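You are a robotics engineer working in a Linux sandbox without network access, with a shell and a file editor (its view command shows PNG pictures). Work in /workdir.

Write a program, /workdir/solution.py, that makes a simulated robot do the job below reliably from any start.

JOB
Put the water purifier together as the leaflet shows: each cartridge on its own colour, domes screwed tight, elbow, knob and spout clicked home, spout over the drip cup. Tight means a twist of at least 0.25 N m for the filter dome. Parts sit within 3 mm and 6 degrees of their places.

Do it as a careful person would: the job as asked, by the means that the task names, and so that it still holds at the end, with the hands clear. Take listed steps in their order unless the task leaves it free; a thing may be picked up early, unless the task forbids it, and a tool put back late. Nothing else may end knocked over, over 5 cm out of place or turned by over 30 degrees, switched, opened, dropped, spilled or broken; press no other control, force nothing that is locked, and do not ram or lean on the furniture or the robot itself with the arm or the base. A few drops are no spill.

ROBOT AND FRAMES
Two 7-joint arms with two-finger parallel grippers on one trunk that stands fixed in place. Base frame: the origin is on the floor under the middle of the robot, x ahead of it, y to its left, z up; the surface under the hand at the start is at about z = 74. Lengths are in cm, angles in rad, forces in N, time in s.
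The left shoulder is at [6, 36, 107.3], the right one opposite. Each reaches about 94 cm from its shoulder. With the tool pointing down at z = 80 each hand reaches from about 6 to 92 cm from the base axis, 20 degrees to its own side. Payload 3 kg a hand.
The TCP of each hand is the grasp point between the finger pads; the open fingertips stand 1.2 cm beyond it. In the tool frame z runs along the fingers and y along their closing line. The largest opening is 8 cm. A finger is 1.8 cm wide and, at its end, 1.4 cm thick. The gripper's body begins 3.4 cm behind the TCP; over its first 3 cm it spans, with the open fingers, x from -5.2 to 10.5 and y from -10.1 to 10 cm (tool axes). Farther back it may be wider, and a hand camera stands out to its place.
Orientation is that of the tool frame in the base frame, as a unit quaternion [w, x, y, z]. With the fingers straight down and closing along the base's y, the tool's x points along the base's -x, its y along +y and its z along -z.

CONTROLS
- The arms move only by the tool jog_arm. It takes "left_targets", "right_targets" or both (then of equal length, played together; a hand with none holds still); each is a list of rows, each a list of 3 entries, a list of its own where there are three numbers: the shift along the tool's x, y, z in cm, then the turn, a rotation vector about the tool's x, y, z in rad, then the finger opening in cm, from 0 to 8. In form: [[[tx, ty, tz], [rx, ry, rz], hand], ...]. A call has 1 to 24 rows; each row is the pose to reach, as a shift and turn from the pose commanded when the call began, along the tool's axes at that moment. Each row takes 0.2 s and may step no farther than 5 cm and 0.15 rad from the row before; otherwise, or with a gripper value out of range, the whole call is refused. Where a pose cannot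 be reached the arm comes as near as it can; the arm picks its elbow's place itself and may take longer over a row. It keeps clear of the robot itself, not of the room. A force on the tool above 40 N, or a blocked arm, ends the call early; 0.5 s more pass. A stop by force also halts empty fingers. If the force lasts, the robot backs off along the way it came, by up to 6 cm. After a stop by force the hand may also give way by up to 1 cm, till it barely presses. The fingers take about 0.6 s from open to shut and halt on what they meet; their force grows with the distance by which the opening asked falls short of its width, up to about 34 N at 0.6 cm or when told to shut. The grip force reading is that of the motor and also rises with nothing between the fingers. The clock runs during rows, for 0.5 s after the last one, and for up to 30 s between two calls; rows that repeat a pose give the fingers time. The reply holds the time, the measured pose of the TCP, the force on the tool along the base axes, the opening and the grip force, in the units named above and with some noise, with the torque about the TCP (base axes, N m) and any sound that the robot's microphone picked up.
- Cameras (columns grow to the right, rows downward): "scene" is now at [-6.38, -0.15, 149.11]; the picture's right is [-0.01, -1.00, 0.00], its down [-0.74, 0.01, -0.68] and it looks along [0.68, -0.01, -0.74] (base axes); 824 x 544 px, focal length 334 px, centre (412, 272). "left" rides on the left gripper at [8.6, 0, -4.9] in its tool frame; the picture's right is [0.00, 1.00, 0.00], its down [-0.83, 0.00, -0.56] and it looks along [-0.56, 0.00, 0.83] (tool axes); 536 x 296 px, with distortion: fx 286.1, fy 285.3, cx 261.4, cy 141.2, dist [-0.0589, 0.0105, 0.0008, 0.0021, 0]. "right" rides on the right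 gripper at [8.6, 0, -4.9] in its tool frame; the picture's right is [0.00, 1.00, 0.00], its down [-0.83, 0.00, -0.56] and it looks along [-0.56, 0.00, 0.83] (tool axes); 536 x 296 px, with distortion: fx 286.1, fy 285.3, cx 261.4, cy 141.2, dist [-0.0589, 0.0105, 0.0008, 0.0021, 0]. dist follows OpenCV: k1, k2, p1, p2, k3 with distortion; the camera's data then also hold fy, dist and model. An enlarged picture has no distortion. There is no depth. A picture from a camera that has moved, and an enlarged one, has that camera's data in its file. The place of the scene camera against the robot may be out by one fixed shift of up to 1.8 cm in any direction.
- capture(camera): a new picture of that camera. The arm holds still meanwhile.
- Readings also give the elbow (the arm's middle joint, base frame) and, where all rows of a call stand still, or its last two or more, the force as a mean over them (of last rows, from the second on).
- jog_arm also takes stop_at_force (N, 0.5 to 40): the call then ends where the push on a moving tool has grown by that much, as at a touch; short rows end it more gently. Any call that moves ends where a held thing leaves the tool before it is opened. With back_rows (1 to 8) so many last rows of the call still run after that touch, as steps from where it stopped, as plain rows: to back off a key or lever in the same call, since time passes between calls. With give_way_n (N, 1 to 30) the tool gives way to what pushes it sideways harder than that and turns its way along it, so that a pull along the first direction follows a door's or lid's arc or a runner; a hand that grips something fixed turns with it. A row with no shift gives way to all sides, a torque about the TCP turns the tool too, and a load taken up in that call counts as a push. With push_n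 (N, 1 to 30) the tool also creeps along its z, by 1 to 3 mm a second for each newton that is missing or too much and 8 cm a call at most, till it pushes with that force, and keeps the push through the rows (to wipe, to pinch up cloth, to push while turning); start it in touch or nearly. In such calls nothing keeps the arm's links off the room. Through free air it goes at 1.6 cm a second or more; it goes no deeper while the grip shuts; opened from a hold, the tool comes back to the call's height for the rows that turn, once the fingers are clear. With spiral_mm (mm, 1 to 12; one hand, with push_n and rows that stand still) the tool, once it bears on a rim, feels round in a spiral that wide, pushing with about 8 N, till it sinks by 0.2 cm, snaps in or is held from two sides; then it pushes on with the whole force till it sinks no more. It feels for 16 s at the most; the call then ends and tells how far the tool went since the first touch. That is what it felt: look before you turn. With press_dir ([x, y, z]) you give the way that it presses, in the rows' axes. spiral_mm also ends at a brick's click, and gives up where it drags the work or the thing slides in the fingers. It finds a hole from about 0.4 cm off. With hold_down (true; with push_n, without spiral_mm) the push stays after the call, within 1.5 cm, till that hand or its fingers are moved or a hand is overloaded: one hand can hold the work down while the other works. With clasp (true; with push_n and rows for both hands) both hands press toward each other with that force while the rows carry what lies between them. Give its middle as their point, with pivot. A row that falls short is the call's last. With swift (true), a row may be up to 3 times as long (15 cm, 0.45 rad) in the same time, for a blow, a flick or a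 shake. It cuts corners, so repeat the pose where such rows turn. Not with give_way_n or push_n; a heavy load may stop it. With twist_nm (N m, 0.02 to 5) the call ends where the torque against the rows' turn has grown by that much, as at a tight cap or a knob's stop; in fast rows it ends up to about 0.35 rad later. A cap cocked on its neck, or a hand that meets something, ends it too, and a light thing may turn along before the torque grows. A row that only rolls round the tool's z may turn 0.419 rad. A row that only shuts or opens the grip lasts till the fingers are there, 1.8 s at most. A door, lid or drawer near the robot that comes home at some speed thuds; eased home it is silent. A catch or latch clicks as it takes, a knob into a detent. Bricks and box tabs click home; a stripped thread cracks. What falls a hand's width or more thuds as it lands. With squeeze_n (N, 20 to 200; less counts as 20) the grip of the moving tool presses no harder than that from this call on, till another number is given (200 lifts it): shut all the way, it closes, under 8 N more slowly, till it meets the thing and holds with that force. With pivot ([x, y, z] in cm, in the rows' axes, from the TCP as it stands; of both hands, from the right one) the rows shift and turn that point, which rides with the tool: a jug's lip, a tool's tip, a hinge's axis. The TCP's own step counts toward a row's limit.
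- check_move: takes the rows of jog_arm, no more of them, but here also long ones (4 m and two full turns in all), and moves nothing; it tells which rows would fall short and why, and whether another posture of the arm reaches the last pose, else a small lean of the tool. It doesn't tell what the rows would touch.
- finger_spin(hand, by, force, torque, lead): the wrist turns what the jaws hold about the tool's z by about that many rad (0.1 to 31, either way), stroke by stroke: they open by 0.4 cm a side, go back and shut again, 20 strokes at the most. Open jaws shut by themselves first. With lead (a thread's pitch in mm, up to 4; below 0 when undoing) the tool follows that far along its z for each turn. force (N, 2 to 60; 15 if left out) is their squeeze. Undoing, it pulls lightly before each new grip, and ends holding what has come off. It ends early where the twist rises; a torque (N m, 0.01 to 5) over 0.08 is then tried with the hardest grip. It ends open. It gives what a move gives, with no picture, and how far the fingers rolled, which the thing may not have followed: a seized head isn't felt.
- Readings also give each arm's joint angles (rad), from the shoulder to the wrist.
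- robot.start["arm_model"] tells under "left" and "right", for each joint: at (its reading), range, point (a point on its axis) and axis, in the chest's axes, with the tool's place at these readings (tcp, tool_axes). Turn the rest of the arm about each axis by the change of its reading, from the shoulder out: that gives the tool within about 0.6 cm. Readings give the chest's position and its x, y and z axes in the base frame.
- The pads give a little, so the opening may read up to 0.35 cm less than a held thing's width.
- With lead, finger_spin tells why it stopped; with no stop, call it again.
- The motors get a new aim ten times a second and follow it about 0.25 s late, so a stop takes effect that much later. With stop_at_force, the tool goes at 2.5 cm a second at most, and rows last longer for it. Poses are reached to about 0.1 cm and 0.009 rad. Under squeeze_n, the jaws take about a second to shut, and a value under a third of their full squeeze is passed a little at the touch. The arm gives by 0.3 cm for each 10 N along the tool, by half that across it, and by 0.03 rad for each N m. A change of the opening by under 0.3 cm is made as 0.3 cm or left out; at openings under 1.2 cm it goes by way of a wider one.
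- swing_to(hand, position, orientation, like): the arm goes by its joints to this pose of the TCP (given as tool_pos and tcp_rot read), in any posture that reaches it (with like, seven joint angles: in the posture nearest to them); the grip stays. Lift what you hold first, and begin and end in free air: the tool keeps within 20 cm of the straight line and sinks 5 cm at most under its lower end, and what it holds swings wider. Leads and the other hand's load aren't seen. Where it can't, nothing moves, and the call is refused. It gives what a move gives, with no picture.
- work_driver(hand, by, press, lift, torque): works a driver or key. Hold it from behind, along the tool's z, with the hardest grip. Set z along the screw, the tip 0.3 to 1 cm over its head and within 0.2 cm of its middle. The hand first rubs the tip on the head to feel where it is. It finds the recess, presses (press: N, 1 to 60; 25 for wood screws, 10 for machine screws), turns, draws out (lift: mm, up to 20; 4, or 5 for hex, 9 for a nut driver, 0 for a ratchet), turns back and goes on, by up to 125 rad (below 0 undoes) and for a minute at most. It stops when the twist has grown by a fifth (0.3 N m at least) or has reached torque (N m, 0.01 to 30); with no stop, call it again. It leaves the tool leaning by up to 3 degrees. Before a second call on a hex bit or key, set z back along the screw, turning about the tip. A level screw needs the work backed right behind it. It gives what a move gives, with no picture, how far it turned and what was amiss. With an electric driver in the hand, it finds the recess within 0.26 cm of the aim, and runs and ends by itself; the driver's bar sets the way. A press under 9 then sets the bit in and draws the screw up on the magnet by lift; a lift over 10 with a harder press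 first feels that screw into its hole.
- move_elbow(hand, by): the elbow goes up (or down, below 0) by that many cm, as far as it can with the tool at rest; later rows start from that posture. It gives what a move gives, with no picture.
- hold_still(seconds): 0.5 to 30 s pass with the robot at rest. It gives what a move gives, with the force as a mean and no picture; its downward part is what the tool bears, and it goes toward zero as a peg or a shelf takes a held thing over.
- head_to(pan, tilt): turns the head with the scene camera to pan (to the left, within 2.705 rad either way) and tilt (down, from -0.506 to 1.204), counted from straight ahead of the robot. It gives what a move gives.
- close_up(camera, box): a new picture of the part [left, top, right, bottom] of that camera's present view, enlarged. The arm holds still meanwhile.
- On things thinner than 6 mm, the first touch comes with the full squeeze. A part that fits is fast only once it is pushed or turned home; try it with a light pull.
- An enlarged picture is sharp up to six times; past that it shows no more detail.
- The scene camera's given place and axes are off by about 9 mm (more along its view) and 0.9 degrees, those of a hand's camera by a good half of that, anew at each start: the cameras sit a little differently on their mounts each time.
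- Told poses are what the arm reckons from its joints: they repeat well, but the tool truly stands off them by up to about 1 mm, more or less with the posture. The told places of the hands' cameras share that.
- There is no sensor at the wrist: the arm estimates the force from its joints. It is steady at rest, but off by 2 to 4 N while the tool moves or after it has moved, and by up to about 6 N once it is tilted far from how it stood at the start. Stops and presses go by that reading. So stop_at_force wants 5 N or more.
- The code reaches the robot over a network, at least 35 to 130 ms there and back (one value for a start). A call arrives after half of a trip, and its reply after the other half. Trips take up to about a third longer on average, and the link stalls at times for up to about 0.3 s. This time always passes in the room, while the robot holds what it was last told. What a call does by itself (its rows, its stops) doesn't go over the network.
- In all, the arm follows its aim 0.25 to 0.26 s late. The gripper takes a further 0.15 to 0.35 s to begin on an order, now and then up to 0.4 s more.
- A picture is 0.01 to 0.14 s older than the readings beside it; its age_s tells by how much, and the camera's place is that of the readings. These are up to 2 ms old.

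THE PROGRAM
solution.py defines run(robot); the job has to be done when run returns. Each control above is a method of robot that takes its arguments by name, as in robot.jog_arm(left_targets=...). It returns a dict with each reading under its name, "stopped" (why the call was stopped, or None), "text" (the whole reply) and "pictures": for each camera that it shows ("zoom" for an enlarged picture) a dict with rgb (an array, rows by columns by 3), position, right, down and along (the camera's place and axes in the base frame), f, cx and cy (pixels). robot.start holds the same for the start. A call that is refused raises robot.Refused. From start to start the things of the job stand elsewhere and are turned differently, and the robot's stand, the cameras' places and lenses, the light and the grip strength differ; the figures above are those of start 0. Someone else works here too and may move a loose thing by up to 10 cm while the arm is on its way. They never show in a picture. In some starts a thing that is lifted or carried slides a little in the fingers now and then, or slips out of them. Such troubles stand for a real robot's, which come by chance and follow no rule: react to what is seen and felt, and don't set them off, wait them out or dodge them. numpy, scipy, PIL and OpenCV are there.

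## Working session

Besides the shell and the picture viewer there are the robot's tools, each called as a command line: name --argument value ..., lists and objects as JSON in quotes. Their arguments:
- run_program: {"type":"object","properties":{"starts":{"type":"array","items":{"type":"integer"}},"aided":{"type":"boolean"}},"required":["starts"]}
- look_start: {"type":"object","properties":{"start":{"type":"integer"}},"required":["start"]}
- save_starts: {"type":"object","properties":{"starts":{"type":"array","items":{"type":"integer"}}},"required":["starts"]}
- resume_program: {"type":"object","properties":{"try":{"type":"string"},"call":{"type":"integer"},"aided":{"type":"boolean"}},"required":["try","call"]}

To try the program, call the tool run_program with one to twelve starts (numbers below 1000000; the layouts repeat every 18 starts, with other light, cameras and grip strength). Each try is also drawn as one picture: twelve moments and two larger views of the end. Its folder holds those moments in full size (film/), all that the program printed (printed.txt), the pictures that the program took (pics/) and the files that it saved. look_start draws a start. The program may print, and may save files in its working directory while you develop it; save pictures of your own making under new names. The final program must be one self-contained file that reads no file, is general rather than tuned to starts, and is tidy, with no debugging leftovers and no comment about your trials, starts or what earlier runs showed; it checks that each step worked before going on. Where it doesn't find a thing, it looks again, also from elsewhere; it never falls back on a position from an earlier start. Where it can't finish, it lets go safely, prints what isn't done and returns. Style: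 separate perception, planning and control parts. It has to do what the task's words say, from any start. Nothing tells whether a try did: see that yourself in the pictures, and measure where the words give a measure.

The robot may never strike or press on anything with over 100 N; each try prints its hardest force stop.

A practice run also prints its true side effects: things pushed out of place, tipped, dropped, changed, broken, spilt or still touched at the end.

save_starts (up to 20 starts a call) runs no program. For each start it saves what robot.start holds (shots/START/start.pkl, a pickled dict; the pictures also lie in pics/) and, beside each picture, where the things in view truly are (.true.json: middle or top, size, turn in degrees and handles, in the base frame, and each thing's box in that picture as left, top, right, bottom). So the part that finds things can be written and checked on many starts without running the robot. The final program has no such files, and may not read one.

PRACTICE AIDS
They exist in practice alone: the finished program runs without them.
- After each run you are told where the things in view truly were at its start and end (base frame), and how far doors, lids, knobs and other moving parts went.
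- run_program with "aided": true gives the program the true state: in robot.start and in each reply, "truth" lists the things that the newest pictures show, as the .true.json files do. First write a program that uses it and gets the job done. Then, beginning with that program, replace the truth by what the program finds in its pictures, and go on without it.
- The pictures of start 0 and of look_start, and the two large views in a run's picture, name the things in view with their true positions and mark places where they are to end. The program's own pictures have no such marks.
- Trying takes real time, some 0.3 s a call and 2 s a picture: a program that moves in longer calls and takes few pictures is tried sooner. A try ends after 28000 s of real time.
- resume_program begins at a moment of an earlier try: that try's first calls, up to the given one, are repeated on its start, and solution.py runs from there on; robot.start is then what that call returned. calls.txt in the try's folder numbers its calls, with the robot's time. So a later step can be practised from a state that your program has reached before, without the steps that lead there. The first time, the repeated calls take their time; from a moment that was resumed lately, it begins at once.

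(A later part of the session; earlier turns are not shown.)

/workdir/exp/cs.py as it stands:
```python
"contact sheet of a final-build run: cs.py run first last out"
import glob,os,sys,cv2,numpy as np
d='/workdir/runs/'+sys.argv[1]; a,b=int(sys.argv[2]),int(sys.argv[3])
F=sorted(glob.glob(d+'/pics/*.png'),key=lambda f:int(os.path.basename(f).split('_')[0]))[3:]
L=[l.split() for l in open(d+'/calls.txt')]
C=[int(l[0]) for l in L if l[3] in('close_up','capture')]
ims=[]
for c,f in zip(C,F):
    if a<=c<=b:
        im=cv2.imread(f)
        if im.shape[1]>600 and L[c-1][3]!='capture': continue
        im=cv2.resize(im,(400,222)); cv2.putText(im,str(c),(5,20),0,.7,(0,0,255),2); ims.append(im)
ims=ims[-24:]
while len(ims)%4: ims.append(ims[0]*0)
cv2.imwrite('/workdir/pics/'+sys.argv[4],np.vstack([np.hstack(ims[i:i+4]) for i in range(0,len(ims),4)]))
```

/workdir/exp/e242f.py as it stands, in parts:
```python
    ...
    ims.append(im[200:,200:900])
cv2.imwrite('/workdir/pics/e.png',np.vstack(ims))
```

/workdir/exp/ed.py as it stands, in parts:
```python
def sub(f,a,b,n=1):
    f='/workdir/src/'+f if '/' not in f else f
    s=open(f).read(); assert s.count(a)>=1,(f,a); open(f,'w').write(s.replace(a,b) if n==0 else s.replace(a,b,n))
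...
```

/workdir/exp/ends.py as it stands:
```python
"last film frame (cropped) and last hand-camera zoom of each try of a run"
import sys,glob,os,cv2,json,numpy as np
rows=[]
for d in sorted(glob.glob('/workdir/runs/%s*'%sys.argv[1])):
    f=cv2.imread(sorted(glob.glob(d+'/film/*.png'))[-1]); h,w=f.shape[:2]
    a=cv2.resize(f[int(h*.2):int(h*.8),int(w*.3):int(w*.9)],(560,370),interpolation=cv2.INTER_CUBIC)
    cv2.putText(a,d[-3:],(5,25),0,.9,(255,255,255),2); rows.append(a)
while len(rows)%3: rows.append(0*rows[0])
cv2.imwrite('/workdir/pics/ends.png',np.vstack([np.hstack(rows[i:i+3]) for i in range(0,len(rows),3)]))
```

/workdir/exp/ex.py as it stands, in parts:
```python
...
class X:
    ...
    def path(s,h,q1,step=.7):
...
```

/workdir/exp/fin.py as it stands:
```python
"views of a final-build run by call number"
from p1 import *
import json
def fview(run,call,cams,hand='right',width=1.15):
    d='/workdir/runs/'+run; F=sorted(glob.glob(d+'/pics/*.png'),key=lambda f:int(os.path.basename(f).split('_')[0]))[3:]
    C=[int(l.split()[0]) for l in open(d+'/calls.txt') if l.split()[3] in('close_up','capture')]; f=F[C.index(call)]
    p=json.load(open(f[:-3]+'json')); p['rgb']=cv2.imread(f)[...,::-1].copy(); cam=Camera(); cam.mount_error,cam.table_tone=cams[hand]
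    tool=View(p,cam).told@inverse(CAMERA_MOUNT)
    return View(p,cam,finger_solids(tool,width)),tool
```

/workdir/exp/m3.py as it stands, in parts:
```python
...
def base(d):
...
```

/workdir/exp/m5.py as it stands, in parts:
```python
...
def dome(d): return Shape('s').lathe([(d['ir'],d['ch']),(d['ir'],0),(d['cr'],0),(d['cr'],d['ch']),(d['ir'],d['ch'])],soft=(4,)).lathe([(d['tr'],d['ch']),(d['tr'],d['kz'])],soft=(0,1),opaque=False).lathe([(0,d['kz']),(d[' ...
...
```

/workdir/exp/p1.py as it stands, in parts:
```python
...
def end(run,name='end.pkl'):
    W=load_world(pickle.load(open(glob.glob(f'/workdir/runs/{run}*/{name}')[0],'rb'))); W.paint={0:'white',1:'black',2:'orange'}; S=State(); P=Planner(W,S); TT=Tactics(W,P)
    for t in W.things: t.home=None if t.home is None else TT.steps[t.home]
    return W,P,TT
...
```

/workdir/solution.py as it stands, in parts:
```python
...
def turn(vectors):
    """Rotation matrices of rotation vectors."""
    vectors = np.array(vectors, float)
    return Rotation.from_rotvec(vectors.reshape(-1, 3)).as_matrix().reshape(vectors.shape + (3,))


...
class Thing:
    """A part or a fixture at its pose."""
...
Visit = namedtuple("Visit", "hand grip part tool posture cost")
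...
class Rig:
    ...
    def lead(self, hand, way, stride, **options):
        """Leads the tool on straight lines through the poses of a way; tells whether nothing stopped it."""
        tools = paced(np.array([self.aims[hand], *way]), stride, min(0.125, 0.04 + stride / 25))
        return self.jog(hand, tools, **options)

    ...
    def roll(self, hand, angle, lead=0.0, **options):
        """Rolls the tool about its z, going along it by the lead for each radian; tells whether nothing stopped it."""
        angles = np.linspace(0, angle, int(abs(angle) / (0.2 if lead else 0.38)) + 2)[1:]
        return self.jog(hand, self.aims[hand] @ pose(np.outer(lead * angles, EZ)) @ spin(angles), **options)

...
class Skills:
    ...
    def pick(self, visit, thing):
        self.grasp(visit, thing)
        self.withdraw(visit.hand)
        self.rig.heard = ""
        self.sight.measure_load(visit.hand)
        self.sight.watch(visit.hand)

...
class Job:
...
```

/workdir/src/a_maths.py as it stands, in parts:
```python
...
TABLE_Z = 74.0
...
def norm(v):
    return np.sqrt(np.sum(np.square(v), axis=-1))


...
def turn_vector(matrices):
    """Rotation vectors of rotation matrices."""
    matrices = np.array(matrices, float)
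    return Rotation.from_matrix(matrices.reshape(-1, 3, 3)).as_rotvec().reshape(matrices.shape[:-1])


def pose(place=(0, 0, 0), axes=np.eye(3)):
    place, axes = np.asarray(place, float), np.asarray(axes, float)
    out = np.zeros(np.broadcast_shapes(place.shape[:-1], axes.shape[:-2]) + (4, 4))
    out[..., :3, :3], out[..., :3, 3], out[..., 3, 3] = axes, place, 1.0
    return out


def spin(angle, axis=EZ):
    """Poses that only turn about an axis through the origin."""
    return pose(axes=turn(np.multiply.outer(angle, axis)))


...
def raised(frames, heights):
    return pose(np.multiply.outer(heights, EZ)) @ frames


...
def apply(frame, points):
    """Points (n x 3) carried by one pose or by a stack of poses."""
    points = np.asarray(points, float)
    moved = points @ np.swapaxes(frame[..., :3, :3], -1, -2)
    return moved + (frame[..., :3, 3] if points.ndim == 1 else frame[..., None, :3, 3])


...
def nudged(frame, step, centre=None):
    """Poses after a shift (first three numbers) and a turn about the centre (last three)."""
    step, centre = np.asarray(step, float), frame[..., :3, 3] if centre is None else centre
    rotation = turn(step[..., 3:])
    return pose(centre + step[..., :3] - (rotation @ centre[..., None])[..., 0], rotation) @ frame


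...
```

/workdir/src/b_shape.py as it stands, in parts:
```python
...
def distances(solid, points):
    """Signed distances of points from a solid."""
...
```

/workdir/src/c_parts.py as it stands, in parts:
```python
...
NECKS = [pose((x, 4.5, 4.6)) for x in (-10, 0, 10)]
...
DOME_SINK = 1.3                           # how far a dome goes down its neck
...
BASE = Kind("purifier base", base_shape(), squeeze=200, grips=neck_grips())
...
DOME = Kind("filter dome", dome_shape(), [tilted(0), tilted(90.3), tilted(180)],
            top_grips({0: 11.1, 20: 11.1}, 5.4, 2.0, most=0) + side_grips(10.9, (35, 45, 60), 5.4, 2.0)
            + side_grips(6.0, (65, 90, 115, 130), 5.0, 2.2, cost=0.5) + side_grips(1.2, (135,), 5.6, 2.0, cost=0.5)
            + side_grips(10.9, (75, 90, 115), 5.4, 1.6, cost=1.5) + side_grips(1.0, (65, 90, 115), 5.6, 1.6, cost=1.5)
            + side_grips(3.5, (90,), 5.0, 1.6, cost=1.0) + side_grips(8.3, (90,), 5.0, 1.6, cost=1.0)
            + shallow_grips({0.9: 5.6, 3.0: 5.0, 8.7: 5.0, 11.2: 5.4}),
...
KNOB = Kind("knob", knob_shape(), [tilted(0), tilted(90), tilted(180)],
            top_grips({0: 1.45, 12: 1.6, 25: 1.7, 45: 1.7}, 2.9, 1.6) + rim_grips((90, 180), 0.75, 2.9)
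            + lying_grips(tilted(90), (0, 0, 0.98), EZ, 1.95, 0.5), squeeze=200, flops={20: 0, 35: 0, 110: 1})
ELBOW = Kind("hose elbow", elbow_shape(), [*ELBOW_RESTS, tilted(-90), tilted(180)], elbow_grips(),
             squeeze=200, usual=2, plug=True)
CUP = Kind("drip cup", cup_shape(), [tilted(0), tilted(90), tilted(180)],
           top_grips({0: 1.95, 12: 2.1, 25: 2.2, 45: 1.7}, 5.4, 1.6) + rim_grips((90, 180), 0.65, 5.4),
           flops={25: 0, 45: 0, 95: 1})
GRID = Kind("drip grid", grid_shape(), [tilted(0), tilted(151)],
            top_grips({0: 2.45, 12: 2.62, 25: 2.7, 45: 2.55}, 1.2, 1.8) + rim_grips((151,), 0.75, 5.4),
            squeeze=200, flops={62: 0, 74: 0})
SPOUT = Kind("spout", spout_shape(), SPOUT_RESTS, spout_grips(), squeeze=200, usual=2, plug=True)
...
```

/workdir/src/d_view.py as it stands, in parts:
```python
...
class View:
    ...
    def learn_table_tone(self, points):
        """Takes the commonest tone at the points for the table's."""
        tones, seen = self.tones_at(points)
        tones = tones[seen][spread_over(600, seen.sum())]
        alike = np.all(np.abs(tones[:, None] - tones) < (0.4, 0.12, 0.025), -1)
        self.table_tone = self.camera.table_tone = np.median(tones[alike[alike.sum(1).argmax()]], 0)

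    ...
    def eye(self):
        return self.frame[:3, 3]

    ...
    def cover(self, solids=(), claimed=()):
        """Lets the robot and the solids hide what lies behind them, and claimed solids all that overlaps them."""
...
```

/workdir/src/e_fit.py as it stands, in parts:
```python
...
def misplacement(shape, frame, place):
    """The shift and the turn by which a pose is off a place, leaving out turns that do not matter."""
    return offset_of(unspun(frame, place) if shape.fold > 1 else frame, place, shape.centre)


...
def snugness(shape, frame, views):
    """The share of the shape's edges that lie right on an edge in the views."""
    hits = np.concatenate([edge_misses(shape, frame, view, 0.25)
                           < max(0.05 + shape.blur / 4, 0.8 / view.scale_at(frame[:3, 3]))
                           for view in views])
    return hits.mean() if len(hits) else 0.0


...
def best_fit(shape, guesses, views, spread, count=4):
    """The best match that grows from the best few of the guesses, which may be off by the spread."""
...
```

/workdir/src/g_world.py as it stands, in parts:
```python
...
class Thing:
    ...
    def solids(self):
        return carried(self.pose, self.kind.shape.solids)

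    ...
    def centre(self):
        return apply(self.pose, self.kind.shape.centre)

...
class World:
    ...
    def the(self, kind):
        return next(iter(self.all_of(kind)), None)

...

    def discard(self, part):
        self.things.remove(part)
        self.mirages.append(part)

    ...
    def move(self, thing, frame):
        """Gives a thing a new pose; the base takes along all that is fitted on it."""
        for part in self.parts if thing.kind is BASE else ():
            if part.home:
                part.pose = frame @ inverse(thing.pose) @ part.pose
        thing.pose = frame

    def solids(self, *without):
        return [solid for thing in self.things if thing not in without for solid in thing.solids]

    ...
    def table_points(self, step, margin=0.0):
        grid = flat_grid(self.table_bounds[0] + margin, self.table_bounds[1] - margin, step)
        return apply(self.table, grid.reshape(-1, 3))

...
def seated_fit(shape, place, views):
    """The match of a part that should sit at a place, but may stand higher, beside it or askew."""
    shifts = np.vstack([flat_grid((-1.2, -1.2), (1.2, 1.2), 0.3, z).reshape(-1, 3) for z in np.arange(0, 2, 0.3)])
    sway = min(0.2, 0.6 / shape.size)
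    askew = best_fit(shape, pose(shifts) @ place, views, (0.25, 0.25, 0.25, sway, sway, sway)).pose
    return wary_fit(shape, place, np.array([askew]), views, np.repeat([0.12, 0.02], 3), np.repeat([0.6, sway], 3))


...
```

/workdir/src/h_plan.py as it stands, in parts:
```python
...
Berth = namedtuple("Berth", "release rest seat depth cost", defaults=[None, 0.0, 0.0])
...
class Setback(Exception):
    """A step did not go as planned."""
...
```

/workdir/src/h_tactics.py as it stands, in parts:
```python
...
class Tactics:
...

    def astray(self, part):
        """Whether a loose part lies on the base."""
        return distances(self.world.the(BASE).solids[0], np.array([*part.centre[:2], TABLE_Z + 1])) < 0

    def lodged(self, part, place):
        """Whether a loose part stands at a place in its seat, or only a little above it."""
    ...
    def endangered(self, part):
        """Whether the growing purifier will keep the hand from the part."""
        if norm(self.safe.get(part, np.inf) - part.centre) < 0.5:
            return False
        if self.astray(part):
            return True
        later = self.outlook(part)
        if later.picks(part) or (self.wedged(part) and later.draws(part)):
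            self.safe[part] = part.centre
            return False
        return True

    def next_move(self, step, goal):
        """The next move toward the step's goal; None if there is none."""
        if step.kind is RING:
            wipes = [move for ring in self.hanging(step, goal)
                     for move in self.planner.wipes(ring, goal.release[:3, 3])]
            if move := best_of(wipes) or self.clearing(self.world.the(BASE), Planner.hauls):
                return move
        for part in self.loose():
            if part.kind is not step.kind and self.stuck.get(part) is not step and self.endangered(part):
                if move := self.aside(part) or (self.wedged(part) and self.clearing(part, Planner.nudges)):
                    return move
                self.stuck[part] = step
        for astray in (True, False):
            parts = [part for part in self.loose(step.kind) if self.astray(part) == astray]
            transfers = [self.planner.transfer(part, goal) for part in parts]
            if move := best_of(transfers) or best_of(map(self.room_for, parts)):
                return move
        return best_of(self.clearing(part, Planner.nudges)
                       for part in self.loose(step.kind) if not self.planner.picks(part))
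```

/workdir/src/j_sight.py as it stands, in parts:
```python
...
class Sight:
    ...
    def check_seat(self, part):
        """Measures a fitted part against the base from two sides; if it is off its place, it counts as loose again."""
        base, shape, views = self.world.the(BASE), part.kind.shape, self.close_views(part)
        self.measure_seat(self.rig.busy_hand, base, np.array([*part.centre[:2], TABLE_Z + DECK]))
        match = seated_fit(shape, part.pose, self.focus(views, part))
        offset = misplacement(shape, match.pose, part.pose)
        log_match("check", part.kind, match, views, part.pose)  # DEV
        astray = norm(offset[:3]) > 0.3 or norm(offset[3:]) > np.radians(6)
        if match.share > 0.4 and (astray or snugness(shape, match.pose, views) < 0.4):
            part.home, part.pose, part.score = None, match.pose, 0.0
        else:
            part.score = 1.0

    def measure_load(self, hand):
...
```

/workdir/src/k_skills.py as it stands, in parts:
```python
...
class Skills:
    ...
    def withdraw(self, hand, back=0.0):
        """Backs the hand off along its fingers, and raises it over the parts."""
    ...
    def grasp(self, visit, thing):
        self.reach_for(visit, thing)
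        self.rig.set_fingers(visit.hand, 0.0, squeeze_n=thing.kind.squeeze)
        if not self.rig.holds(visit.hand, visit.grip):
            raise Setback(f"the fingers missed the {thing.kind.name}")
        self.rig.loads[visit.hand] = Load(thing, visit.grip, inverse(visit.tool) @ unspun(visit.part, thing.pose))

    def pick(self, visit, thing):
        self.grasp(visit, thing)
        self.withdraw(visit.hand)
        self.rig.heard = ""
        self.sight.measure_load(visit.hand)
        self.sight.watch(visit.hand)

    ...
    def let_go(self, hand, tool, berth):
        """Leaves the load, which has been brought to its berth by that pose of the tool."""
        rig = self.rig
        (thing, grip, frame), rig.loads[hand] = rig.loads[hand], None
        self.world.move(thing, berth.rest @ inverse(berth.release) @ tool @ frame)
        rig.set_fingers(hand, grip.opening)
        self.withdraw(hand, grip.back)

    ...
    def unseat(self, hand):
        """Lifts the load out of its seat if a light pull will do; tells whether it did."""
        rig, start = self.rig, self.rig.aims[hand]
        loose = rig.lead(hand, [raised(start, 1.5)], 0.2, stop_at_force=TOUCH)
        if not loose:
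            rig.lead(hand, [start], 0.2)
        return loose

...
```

View /workdir/runs/062_start231/film.png

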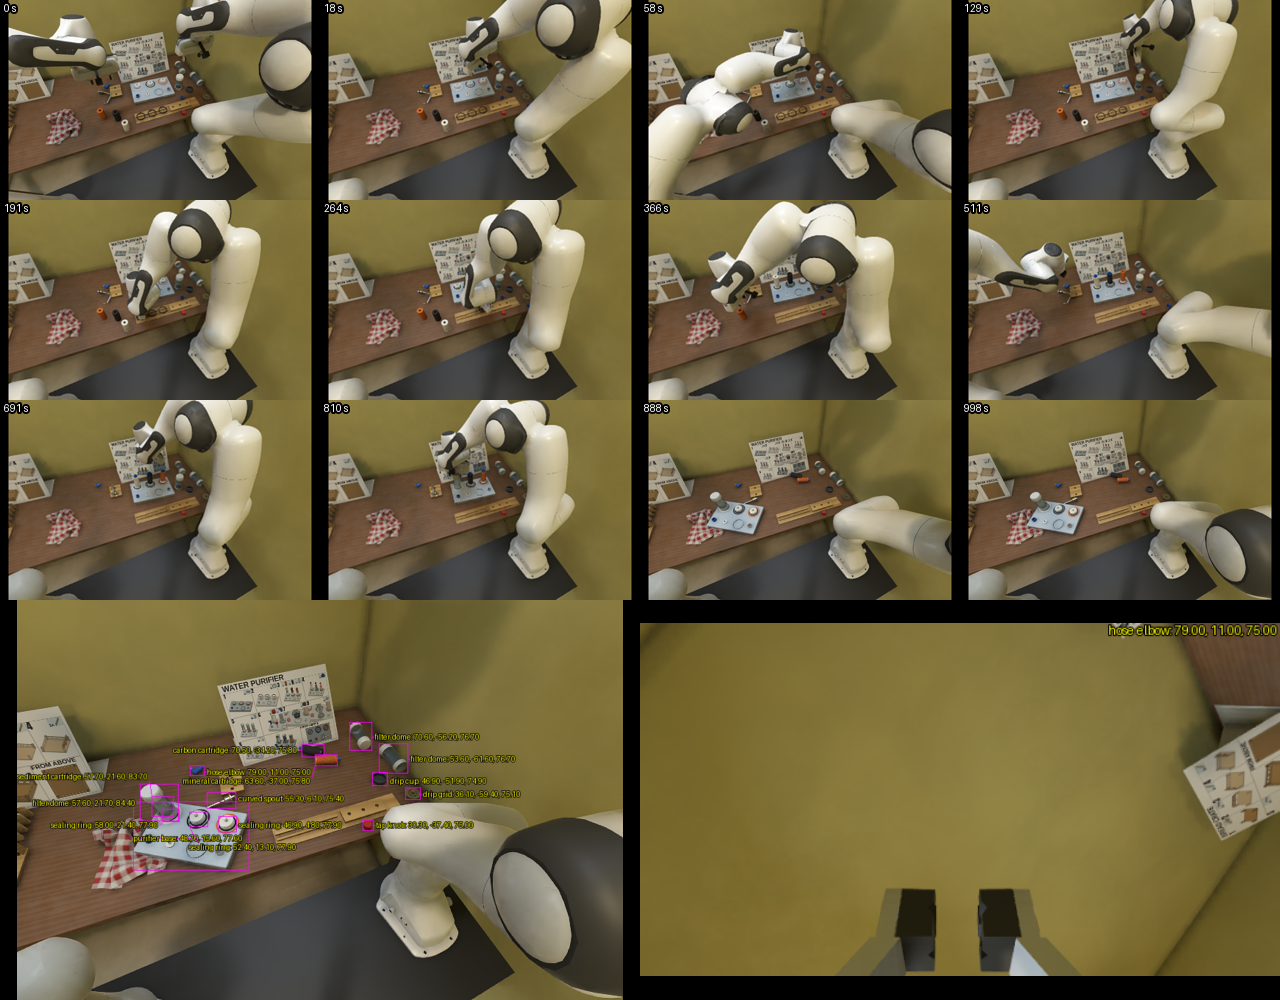

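```bash
cd /workdir; cat src/i_rig.py
```

```text
# ======================================================================================
# Control: the robot's moves, grips and pictures
# ======================================================================================

CAREFUL, CREEPING = 1.3, 0.1      # lengths of a row in cm
TOUCH = 8.0                       # N at which a guarded move ends
GIVE = 0.05                       # cm by which the arm may give for each N
PICTURE_SIZES = {"scene": np.array([824, 544]), "left": np.array([536, 296]), "right": np.array([536, 296])}


class Rig:
    """The robot, with what it last reported."""

    def __init__(self, robot):
        self.robot, self.readings = robot, robot.start
        chest = pose(self.readings["chest position"], np.transpose(self.readings["chest axes"]))
        self.arms = {hand: Arm(self.readings["arm_model"][hand], chest, inward)
                     for hand, inward in zip(HANDS, (-EY, EY))}
        self.cameras = {"scene": Camera(1.2, 0.02), "left": Camera(), "right": Camera()}
        self.openings, self.loads = dict.fromkeys(HANDS, 8.0), dict.fromkeys(HANDS)
        self.aims = {hand: self.tool(hand) for hand in HANDS}      # the poses commanded, as far as they are known
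        self.busy_hand, self.heard = None, ""

    # ---- Readings ----

    def posture(self, hand):
        return np.array(self.readings[f"{hand}_joint angles"], float)

    def tool(self, hand):
        return pose(self.readings[f"{hand}_tool_pos"],
                    Rotation.from_quat(np.roll(self.readings[f"{hand}_tcp_rot"], -1)).as_matrix())

    def width(self, hand):
        return self.readings[f"{hand}_width"]

    def twist(self, hand):
        """The torque with which a right-hand thread under the tool resists being tightened."""
        return self.readings[f"{hand}_moment"][2]

    def roll_from(self, hand, tool):
        return turn_vector((inverse(tool) @ self.tool(hand))[:3, :3])[2]

    def holds(self, hand, grip):
        """Whether the fingers stand as far apart as they do on the part."""
        return max(grip.width - 0.75, 0.15) < self.width(hand) < grip.width + 0.5

    # ---- Moves ----

    def call(self, name, **arguments):
        """Calls a control; tells whether it ran to its end."""
        try:
            self.readings = getattr(self.robot, name)(**arguments)
        except self.robot.Refused as refusal:
            raise Setback(f"{name} was refused: {refusal}") from None
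        self.heard += self.readings["text"]
        if "leant on" in self.readings["text"]:
            print("Warning: an arm has leant on something.")
        if "hand" in arguments:
            self.aims[arguments["hand"]] = self.tool(arguments["hand"])
        log_call(name, arguments, self.readings)  # DEV
        return not self.readings["stopped"]

    def jog(self, hand, tools, **options):
        """Leads the tool through the poses, a row each; tells whether it got to the last."""
        for start in range(0, len(tools), 22):
            some = tools[start:start + 22]
            rows = [[step[:3, 3].round(5).tolist(), turn_vector(step[:3, :3]).round(5).tolist(),
                     float(self.openings[hand])]
                    for step in inverse(self.aims[hand]) @ some]
            arrived = self.call("jog_arm", **{f"{hand}_targets": rows}, **options)
            near, pressing = self.miss(hand, some[-1]) < 0.2, "stop_at_force" in options
            self.aims[hand] = blend(some[-1], self.tool(hand), [0.4 * near if arrived and (near or pressing) else 1])[0]
            if not arrived:
                return False
        return True

    def lead(self, hand, way, stride, **options):
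        """Leads the tool on straight lines through the poses of a way; tells whether nothing stopped it."""
        tools = paced(np.array([self.aims[hand], *way]), stride, min(0.125, 0.04 + stride / 25))
        return self.jog(hand, tools, **options)

    def miss(self, hand, tool):
        errors = pose_errors(tool, self.tool(hand))
        return max(100 * norm(errors[:3]), 10 * norm(errors[3:]))

    def move(self, hand, way, stride):
        """Leads the tool along a way on which it should meet nothing."""
        if not self.lead(hand, way, stride) or self.miss(hand, way[-1]) > 0.8:
            raise Setback(f"the {hand} hand did not get where it should ({self.readings['stopped']})")
        self.check_load(hand)

    def trim(self, hand, tool):
        """Brings the tool exactly to a pose nearby."""
        for near in (0.06, 0.1):
            if self.miss(hand, tool) > near:
                self.move(hand, [tool], 0.6)

    def height_over(self, hand, tool):
        return self.tool(hand)[2, 3] - tool[2, 3]

    def feel(self, hand, tool, force=TOUCH, stride=0.2):
        """Lowers the tool to a pose unless it meets so much force; returns how high above that pose it ends."""
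        self.lead(hand, [tool], stride, stop_at_force=force)
        return self.height_over(hand, tool)

    def press(self, hand, tool, force):
        """Pushes down toward a pose with that force, and eases off again."""
        self.feel(hand, raised(tool, -force * GIVE), force, CREEPING)
        slack = self.height_over(hand, self.aims[hand])
        if slack > 0.1:
            self.lead(hand, [raised(self.aims[hand], slack)], 0.4)

    def rub(self, hand, tool, force, **options):
        """Leads the tool to a pose while it bears down with that force."""
        self.lead(hand, [tool], 0.4, push_n=force, press_dir=(-self.aims[hand][2, :3]).tolist(), **options)

    def roll(self, hand, angle, lead=0.0, **options):
        """Rolls the tool about its z, going along it by the lead for each radian; tells whether nothing stopped it."""
        angles = np.linspace(0, angle, int(abs(angle) / (0.2 if lead else 0.38)) + 2)[1:]
        return self.jog(hand, self.aims[hand] @ pose(np.outer(lead * angles, EZ)) @ spin(angles), **options)

    def swing(self, hand, route):
        """Goes along the postures by the joints, in legs short enough to keep to them."""
        longest, last = 4 if self.loads[hand] else 9, 0
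        leg = longest
        while last < len(route) - 1:
            ahead = min(last + leg, len(route) - 1)
            tool = self.arms[hand].tool(route[ahead])
            try:
                arrived = self.call("swing_to", hand=hand, position=tool[:3, 3].tolist(), like=route[ahead].tolist(),
                                    orientation=np.roll(Rotation.from_matrix(tool[:3, :3]).as_quat(), 1).tolist())
            except Setback:
                if leg == 1:
                    raise
                leg //= 2
                continue
            if not arrived:
                raise Setback(f"a swing was stopped: {self.readings['stopped']}")
            self.check_load(hand)
            last, leg = ahead, longest

    def travel(self, planner, hand, goal, will_do=None):
        """Takes the hand through the air to a posture, or to another with the same pose of the tool that will do."""
        if hand != self.busy_hand:
            resting, self.busy_hand = self.busy_hand, hand
            if resting:
                self.fly(planner, resting, PARKED)
        self.fly(planner, hand, goal, will_do)

    def fly(self, planner, hand, goal, will_do=None):
        if np.abs(self.posture(hand) - goal).max() < 0.02:
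            return
        tools = planner.glide(hand, planner.route(hand, goal))
        if tools is not None:
            if not self.jog(hand, tools):
                raise Setback(f"the {hand} hand was stopped on its way: {self.readings['stopped']}")
            self.check_load(hand)
            there = self.miss(hand, tools[-1]) < 1.0
            if there and (will_do(self.posture(hand)) if will_do else np.abs(self.posture(hand) - goal).max() < 0.45):
                return
        self.swing(hand, planner.route(hand, goal))

    def park(self, planner):
        for hand in HANDS:
            self.fly(planner, hand, PARKED)
        self.busy_hand = None

    # ---- Fingers ----

    def set_fingers(self, hand, opening, **options):
        self.openings[hand] = opening
        self.jog(hand, np.array([self.aims[hand]] * 2), **options)

    def loosen_grip(self, hand):
        self.set_fingers(hand, self.loads[hand].grip.width + 1.3)

    def check_load(self, hand):
        load = self.loads[hand]
        if load and not self.openings[hand] and not self.holds(hand, load.grip):
            raise Setback(f"the {load.thing.kind.name} slipped out of the fingers")

    # ---- Pictures ----

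    def body_in_view_of(self, camera):
        return [solid for hand in HANDS for solid in (finger_solids(self.tool(hand), self.width(hand)) if hand == camera
                                                      else self.arms[hand].body(self.posture(hand), self.width(hand)))]

    def enlarged(self, camera, middle, size):
        """A picture of a part of the camera's view, kept inside its frame."""
        whole = PICTURE_SIZES[camera]
        size = whole * np.clip(np.max(size / whole), 1 / 6, 1)
        corner = np.clip(middle - size / 2, 0, whole - size)
        box = [int(edge) for edge in (*corner, *(corner + size))]
        return self.robot.close_up(camera=camera, box=box)["pictures"]["zoom"]

    def hand_view(self, hand, points=None, border=1.5):
        """What the hand's camera shows of the points and a border round them, or of everything."""
        middle, size = PICTURE_SIZES[hand] / 2, PICTURE_SIZES[hand]
        if points is not None:
            lens = self.robot.start["pictures"][hand]
            local = apply(inverse(self.tool(hand) @ CAMERA_MOUNT), points)
            scales = lens["f"] / np.maximum(local[:, 2:], 3.0)
            pixels = np.clip(local[:, :2] * scales + (lens["cx"], lens["cy"]), 0, size)
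            low, high = (pixels - border * scales).min(0), (pixels + border * scales).max(0)
            middle, size = (low + high) / 2, high - low
        picture = self.enlarged(hand, middle, size)
        log_picture(picture, hand, self)  # DEV
        return View(picture, self.cameras[hand], self.body_in_view_of(hand))

    def scene_view(self):
        return View(self.robot.capture(camera="scene")["pictures"]["scene"], self.cameras["scene"],
                    self.body_in_view_of("scene"))

    def mosaic(self, points):
        """The scene camera's view of the points, joined from enlarged pictures."""
        whole = self.robot.capture(camera="scene")["pictures"]["scene"]
        pixels = np.clip(View(whole, self.cameras["scene"]).project(points)[0], 0, PICTURE_SIZES["scene"])
        low, high, size = pixels.min(0), pixels.max(0), PICTURE_SIZES["scene"] / 4
        columns, rows = (np.linspace(low[i] + size[i] / 2, high[i] - size[i] / 2,
                                     max(int(np.ceil((high[i] - low[i] - 10) / (size[i] - 10))), 1)) for i in (0, 1))
        tiles = [self.enlarged("scene", np.array([column, row]), size) for row in rows for column in columns]
        picture = stitched(whole, tiles)
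        log_picture(picture, "scene", self)  # DEV
        return View(picture, self.cameras["scene"], self.body_in_view_of("scene"))
```

```bash
cd /workdir; python3 exp/cs.py 062_start231 497 616 cs.png; cat exp/p1.py | head -40
```

```text
"offline planner test on the surveyed worlds"
from data import *
KINDS={k.name:k for k in KIT+[BASE,BOARD,BLOCK,LEAFLET]}
class State:
    def __init__(s): s.arms=ARMS; s.loads={h:None for h in HANDS}; s.busy_hand='right'; s.q={h:PARKED.copy() for h in HANDS}
    def posture(s,h): return s.q[h]
def world_of(n):
    d=pickle.load(open(f'/workdir/exp/world{n}.pkl','rb')); W=World(); W.doubt=0
    W.things=[Thing(KINDS[k],T) for k,T in d['things']]; W.table=d['table']; W.table_bounds=d['bounds']; W.walls=[Solid(*s) for s in d['walls']]; W.clutter=[Solid(*s) for s in d['clutter']]
    return W
def lean(T): return int(np.degrees(np.arccos(np.clip(-T[2,2],-1,1))))
def test(n,stop=None,noise=0):
    W=world_of(n); W.paint={0:'white',1:'black',2:'orange'}; S=State(); P=Planner(W,S); TT=Tactics(W,P); out=[]; t0=time.time(); N=0
    rng=np.random.default_rng(noise)
    for t in W.parts:
        if noise: t.pose=nudged(t.pose,np.r_[rng.normal(size=2)*.08,0,0,0,rng.normal()*.01],t.centre)
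    for i,k in enumerate(W.missing()): W.things.append(Thing(k,W.the(BASE).pose@pose((-12-8*i,-25.5,0))@k.rests[0]))
    for si,step in enumerate(TT.steps):
        s=step.kind.name[-5:]+':'; plain=True
        for k in range(16):
            goal=TT.goal_of(step); m=TT.next_move(step,goal)
            if m is None:
                t=[t for t in TT.loose() if t.kind is step.kind][0]; plain=False
                if stop and stop in t.kind.name: return W,P,TT,t,goal
                s+='FAIL(picks %d ends %d at %s tilt %d)'%(len(P.picks(t)),len(P.visits(t,goal.release[None],[g for g in t.kind.grips if g.final])[0]),t.centre.round(),180-lean(t.pose)); break
            if os.environ.get('V'): print('%.0f'%(time.time()-t0),step.kind.name,'|',m.thing.kind.name,m.thing.centre.round(),m.berth.rest[:3,3].round(),'%.0f'%m.cost,m.visit.grip is TIPS,flush=True)
            t,pick,b=m.thing,m.visit,m.berth; N+=1; S.q[pick.hand]=pick.posture; S.busy_hand=pick.hand
            if t.kind is not step.kind: s+='[%s]'%t.kind.name[-5:]; plain=False
            if k==0: s+='%.0f'%m.cost
            if pick.grip is TIPS:
                s+='~%d'%lean(pick.tool); t.pose=blend(t.pose,b.rest,[.5 if t.kind is DOME else .9])[0]; plain=False; continue
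            if t.kind is BASE: s+='HAUL%.1f'%norm(b.rest[:3,3]-t.pose[:3,3]); W.move(t,b.rest); continue
            s+='%s%d%s'%(pick.hand[0],lean(pick.tool),'' if b is goal else 'H' if b.seat else 'T')
            if pick.cost>6: s+='!%.0f'%pick.cost; plain=False
            if b is goal: break
            t.pose=b.rest
        else: s+='LOOP'; plain=False; t=[t for t in TT.loose() if t.kind is step.kind][0]
        t.pose=goal.rest; t.home=step
        if not plain or k>2: out.append(s)
    print(n,'%.0fs %d moves'%(time.time()-t0,N),' '.join(out),flush=True)
```

View /workdir/pics/cs.png

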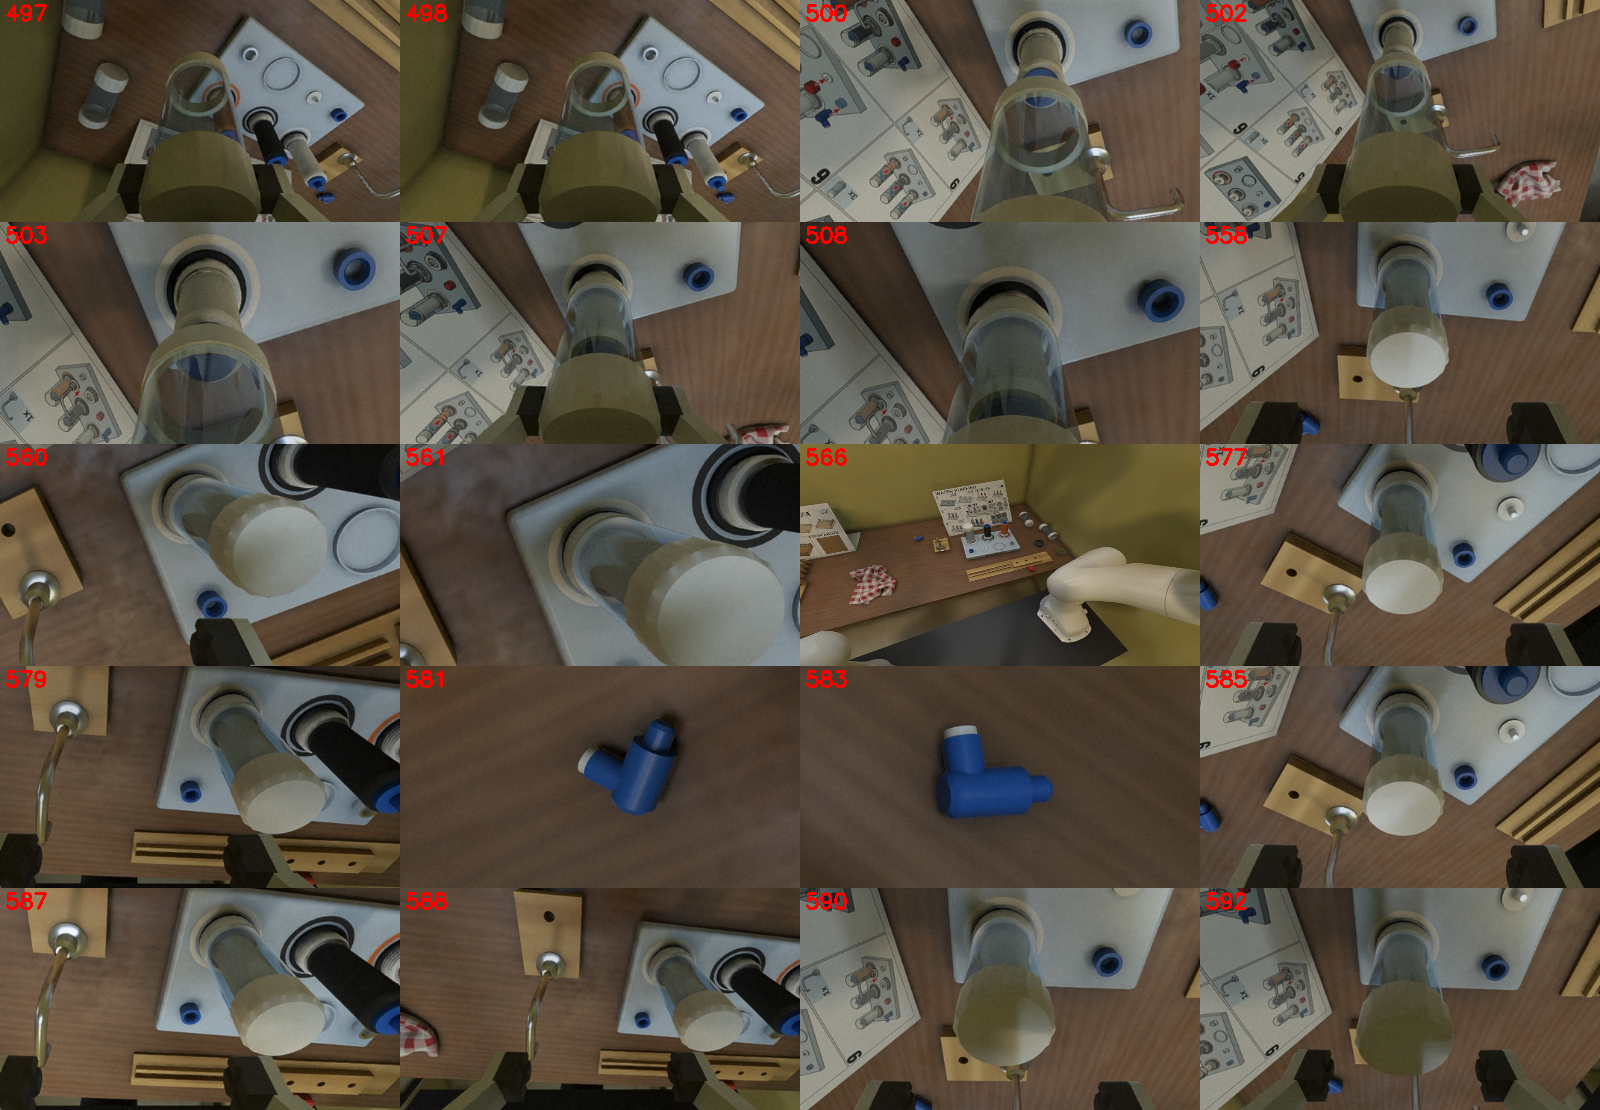

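```bash
cd /workdir; cat > exp/e231.py <<'EOF'
from fin import *
run='062_start231'
W,P,TT=end('041_start134','end.pkl'); base=W.the(BASE)
W.things=[t for t in W.things if t.kind is BASE or (t.home and t.kind not in (ELBOW,CUP,GRID,SPOUT,KNOB,DOME))]
B=pose((57.7,-25.3,74))@spin(np.radians(-97)); B=pose(-(apply(B,BASE.shape.centre)-B[:3,3])*(1,1,0))@B
W.move(base,B)
def fv(c,tone=None,mount=np.eye(4),w=7.4): return fview(run,c,{'right':(mount,tone)},'right',w)
v=fv(588)[0]; v.cover(claimed=W.solids()).learn_table_tone(W.table_points(0.7,3)); tone=v.camera.table_tone
G=nudged(base.pose,np.array([(x,y,0,0,0,t) for x in np.arange(-2.4,2.5,.4) for y in np.arange(-2.4,2.5,.4) for t in np.arange(-.12,.121,.02)]),base.centre)
if __name__=='__main__':
  for c in (497,500,502,503,507,508,558,560,561,577,579,587,588,590):
    v=fv(c,tone,w=7.4 if c>510 else 5.3)[0]; v.cover(W.solids(base),[])
    b=best_fit(BASE.shape,G,[v],(.3,.3,.03,.001,.001,.015),4)
    s=''
    if c>510:
        place=raised(b.pose@NECKS[0],-DOME_SINK); v.cover([],[]); m=seated_fit(DOME.shape,place,[v])
        s='dome sn %.2f off %s'%(snugness(DOME.shape,m.pose,[v]),(misplacement(DOME.shape,m.pose,place)*[1,1,1,57,57,57]).round(2))
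    print(c,'base %.2f sn %.2f'%(b.score,snugness(BASE.shape,b.pose,[v])),'yaw %.1f'%np.degrees(turn_vector(b.pose[:3,:3])[2]),'neck',(b.pose@NECKS[0])[:3,3].round(2),s)
EOF
cd exp; time python3 e231.py
```

```text
497 base 0.22 sn 0.48 yaw -93.5 neck [ 62.25 -16.07  78.55] 
500 base 0.23 sn 0.62 yaw -94.0 neck [ 62.97 -16.03  78.57] 
502 base 0.23 sn 0.53 yaw -93.6 neck [ 63.01 -16.03  78.57] 
503 base 0.24 sn 0.51 yaw -97.8 neck [ 62.88 -16.65  78.57] 
507 base 0.22 sn 0.57 yaw -98.5 neck [ 63.09 -16.57  78.59] 
508 base 0.21 sn 0.59 yaw -94.8 neck [ 63.64 -16.28  78.6 ] 
558 base 0.21 sn 0.56 yaw -92.4 neck [ 62.68 -15.95  78.58] dome sn 0.46 off [0.   0.03 0.01 0.49 0.22 0.  ]
560 base 0.37 sn 0.48 yaw -95.6 neck [ 63.63 -16.31  78.59] dome sn 0.47 off [-0.02  0.05  0.01  0.36 -0.17  0.  ]
561 base 0.28 sn 0.53 yaw -90.7 neck [ 63.23 -16.5   78.6 ] dome sn 0.46 off [ 0.05  0.02 -0.05 -0.38  0.11  0.  ]
577 base 0.24 sn 0.53 yaw -96.6 neck [ 63.32 -16.73  78.6 ] dome sn 0.51 off [-0.34 -0.13 -0.36 -1.83 -1.04 -0.  ]
579 base 0.33 sn 0.45 yaw -95.9 neck [ 63.21 -16.31  78.57] dome sn 0.73 off [-0.26 -0.21 -0.68 -0.35 -0.6  -0.  ]
587 base 0.33 sn 0.43 yaw -95.7 neck [ 63.22 -16.31  78.56] dome sn 0.51 off [ 0.05  0.05 -0.06 -0.37  0.31 -0.  ]
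588 base 0.38 sn 0.36 yaw -95.8 neck [ 63.91 -16.26  78.58] dome sn 0.68 off [-0.93 -0.24 -0.63 -0.46 -0.38 -0.  ]
590 base 0.21 sn 0.55 yaw -90.9 neck [ 63.31 -15.7   78.59] dome sn 0.34 off [-0.02 -0.01  0.    0.18  0.09 -0.  ]
real	0m3.233s
user	0m3.251s
sys	0m0.116s
```

```bash
cd /workdir; ./exp/t <<'EOF'
from ed import sub
sub('h_tactics.py','''    def astray(self, part):
        """Whether a loose part lies on the base."""
        return distances(self.world.the(BASE).solids[0], np.array([*part.centre[:2], TABLE_Z + 1])) < 0

''','')
sub('h_tactics.py','if self.astray(part):','if self.world.on_base(part):')
sub('h_tactics.py','if self.astray(part) == astray','if self.world.on_base(part) == astray')
sub('g_world.py','''    def discard(self, part):''','''    def on_base(self, part):
        return distances(self.the(BASE).solids[0], np.array([*part.centre[:2], TABLE_Z + 1])) < 0

    def discard(self, part):''')
sub('k_skills.py','''        self.grasp(visit, thing)
        self.withdraw(visit.hand)
''','''        """Lifts a part; one on the base only if a light pull frees it, as it might take the base along."""
        self.grasp(visit, thing)
        if self.world.on_base(thing) and not self.unseat(visit.hand):
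            self.let_go(visit.hand, visit.tool, Berth(visit.part, visit.part))
            self.world.the(BASE).score = 0.0
            raise Setback(f"the {thing.kind.name} does not come off the base")
        self.withdraw(visit.hand)
''')
sub('j_sight.py','''        astray = norm(offset[:3]) > 0.3 or norm(offset[3:]) > np.radians(6)
        if match.share > 0.4 and (astray or snugness(shape, match.pose, views) < 0.4):
            part.home, part.pose, part.score = None, match.pose, 0.0
        else:
            part.score = 1.0
''','''        slack = 5 if part.home.fasten in ("screw", "click") else 1      # the felt twist or the click outweighs a look
        astray = norm(offset[:3]) > 0.3 * slack or norm(offset[3:]) > np.radians(6) * slack
        if match.share > 0.4 and (astray or snugness(shape, match.pose, views) < 0.4 / slack):
            part.home, part.pose, part.score = None, match.pose, 0.0
            return
        part.score = 1.0
        if match.share > 0.4 and norm(offset[3:]) > np.radians(6):
            print(f"Warning: the {part.kind.name} is fast, but looks {np.degrees(norm(offset[3:])):.0f} degrees off.")
''')
EOF
grep -n "astray" src/*.py; grep -n "^Berth" -B2 -A2 src/h_plan.py; sed -n '/def aloft/,/^    def [b-z]/p' src/h_plan.py; python3 build.py final; python3 exp/unused.py; python3 -c "import solution"
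python3 - <<'EOF'
import glob,os,cv2,json,numpy as np
d='/workdir/runs/062_start231'
F=sorted(glob.glob(d+'/pics/*.png'),key=lambda f:int(os.path.basename(f).split('_')[0]))[3:]
C=[int(l.split()[0]) for l in open(d+'/calls.txt') if l.split()[3] in('close_up','capture')]
def best(cs):
    out=[]
    for c in cs:
        f=F[C.index(c)]; p=json.load(open(f[:-3]+'json')); v=np.array([52,-27,77.])-p['position']
        u=np.array([v@p['right'],v@p['down']])/(v@p['along'])*p['f']+(p['cx'],p['cy']); im=cv2.imread(f)
        out.append((np.abs(u/ im.shape[1::-1]-.5).max(),c,u,im))
    _,c,u,im=min(out,key=lambda o:o[0]); print(c,u); return cv2.getRectSubPix(im,(560,300),tuple(map(float,u)))
a,b=best(range(413,422)),best(range(567,576))
cv2.imwrite('/workdir/pics/e.png',np.vstack([a,b,cv2.convertScaleAbs(cv2.absdiff(a,b),alpha=3)]))
EOF
```

```text
src/h_tactics.py:137:        for astray in (True, False):
src/h_tactics.py:138:            parts = [part for part in self.loose(step.kind) if self.world.on_base(part) == astray]
src/j_sight.py:284:        astray = norm(offset[:3]) > 0.3 * slack or norm(offset[3:]) > np.radians(6) * slack
src/j_sight.py:285:        if match.share > 0.4 and (astray or snugness(shape, match.pose, views) < 0.4 / slack):
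14-Visit = namedtuple("Visit", "hand grip part tool posture cost")
15-# A place for a part: its pose when it is let go, its pose after that, what it sits in, and how deep.
16:Berth = namedtuple("Berth", "release rest seat depth cost", defaults=[None, 0.0, 0.0])
17-# What a hand holds, and that part's pose in the tool's frame.
18-Load = namedtuple("Load", "thing grip frame")
    def aloft(self, tools, balls):
        """The tool's poses raised over the parts, and then drawn away from the walls."""
        lowest = (apply(tools, balls[..., :3])[..., 2] - balls[..., 3]).min(-1)
        above = raised(tools, np.maximum(self.world.ceiling(*self.held_things()) + HEADROOM - lowest, 0))
        wall_gap = gaps(apply(above, balls[..., :3]), balls[..., 3], self.world.tall_obstacles()).min(-1)
        away = np.multiply.outer(np.maximum(HEADROOM - wall_gap, 0), self.world.table[:3, :3] @ (-1, 1, 0))
        return above, pose(away) @ above

    def way_down(self, hand, visit):
3209 lines; 0 over 120; 0 over 130
417 [546.20225522 107.94328752]
571 [546.20225522 103.94328752]
```

View /workdir/pics/e.png

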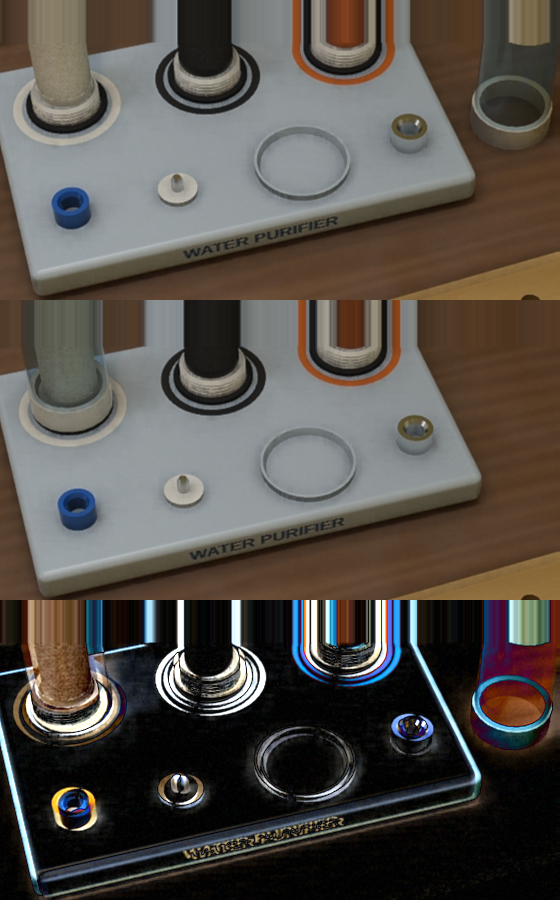

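```bash
cd /workdir; cp solution.py exp/old/final_g.py; cat > /tmp/mock.py <<'EOF'
import sys; sys.path.insert(0,'/workdir')
import pickle, numpy as np, solution as S
from solution import *
# logic test of the guarded lift with a stand-in robot that just follows its rows
class Fake:
    class Refused(Exception): pass
    def __init__(s,stuck): s.start=pickle.load(open('/workdir/shots/0/start.pkl','rb')); s.r=dict(s.start); s.stuck=stuck; s.log=[]
    def jog_arm(s,right_targets,**o):
        T=pose(s.r['right_tool_pos'],Rotation.from_quat(np.roll(s.r['right_tcp_rot'],-1)).as_matrix()); t,r,w=right_targets[-1]
        N=T@pose(t,turn(np.array(r))); stop=None
        if s.stuck and w==0 and 'stop_at_force' in o and N[2,3]>T[2,3]+1: N=raised(T,.2); stop='force'
        s.r=dict(s.r,right_tool_pos=N[:3,3].tolist(),right_tcp_rot=np.roll(Rotation.from_matrix(N[:3,:3]).as_quat(),1).tolist(),right_width=max(w,5.3),text='',stopped=stop)
        s.log.append((round(N[2,3],1),w,o,stop)); return s.r
for stuck in (True,False):
    f=Fake(stuck); j=Job(f); W=j.world; W.doubt=0; base=Thing(BASE,pose((60,-25,74))@spin(-1.6)); dome=Thing(DOME,raised(base.pose@NECKS[0],-DOME_SINK)); W.things=[base,dome]
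    g=DOME.grips[0]; v=Visit('right',g,dome.pose,dome.pose@g.frame,None,0)
    j.skills.reach_for=lambda v,t:j.rig.lead('right',[v.tool],3); j.sight.measure_load=j.sight.watch=lambda h:True
    try: j.skills.pick(v,dome); print('lifted')
    except Setback as e: print('Setback',e,base.score,j.rig.loads,dome.pose[:3,3].round(2))
    print(f.log[-7:])
EOF
python3 /tmp/mock.py; python3 exp/ends.py 062
```

```text
Setback the filter dome does not come off the base 0.0 {'left': None, 'right': None} [ 64.79 -15.14  77.3 ]
[(np.float64(88.4), 8.0, {}, None), (np.float64(88.4), 0.0, {'squeeze_n': 200}, None), (np.float64(88.6), 0.0, {'stop_at_force': 8.0}, 'force'), (np.float64(88.4), 0.0, {}, None), (np.float64(88.4), 7.4, {}, None), (np.float64(89.9), 7.4, {}, None), (np.float64(94.4), 7.4, {}, None)]
lifted
[(np.float64(88.4), 8.0, {}, None), (np.float64(88.4), 0.0, {'squeeze_n': 200}, None), (np.float64(89.9), 0.0, {'stop_at_force': 8.0}, None), (np.float64(91.4), 0.0, {}, None), (np.float64(101.0), 0.0, {}, None)]
```

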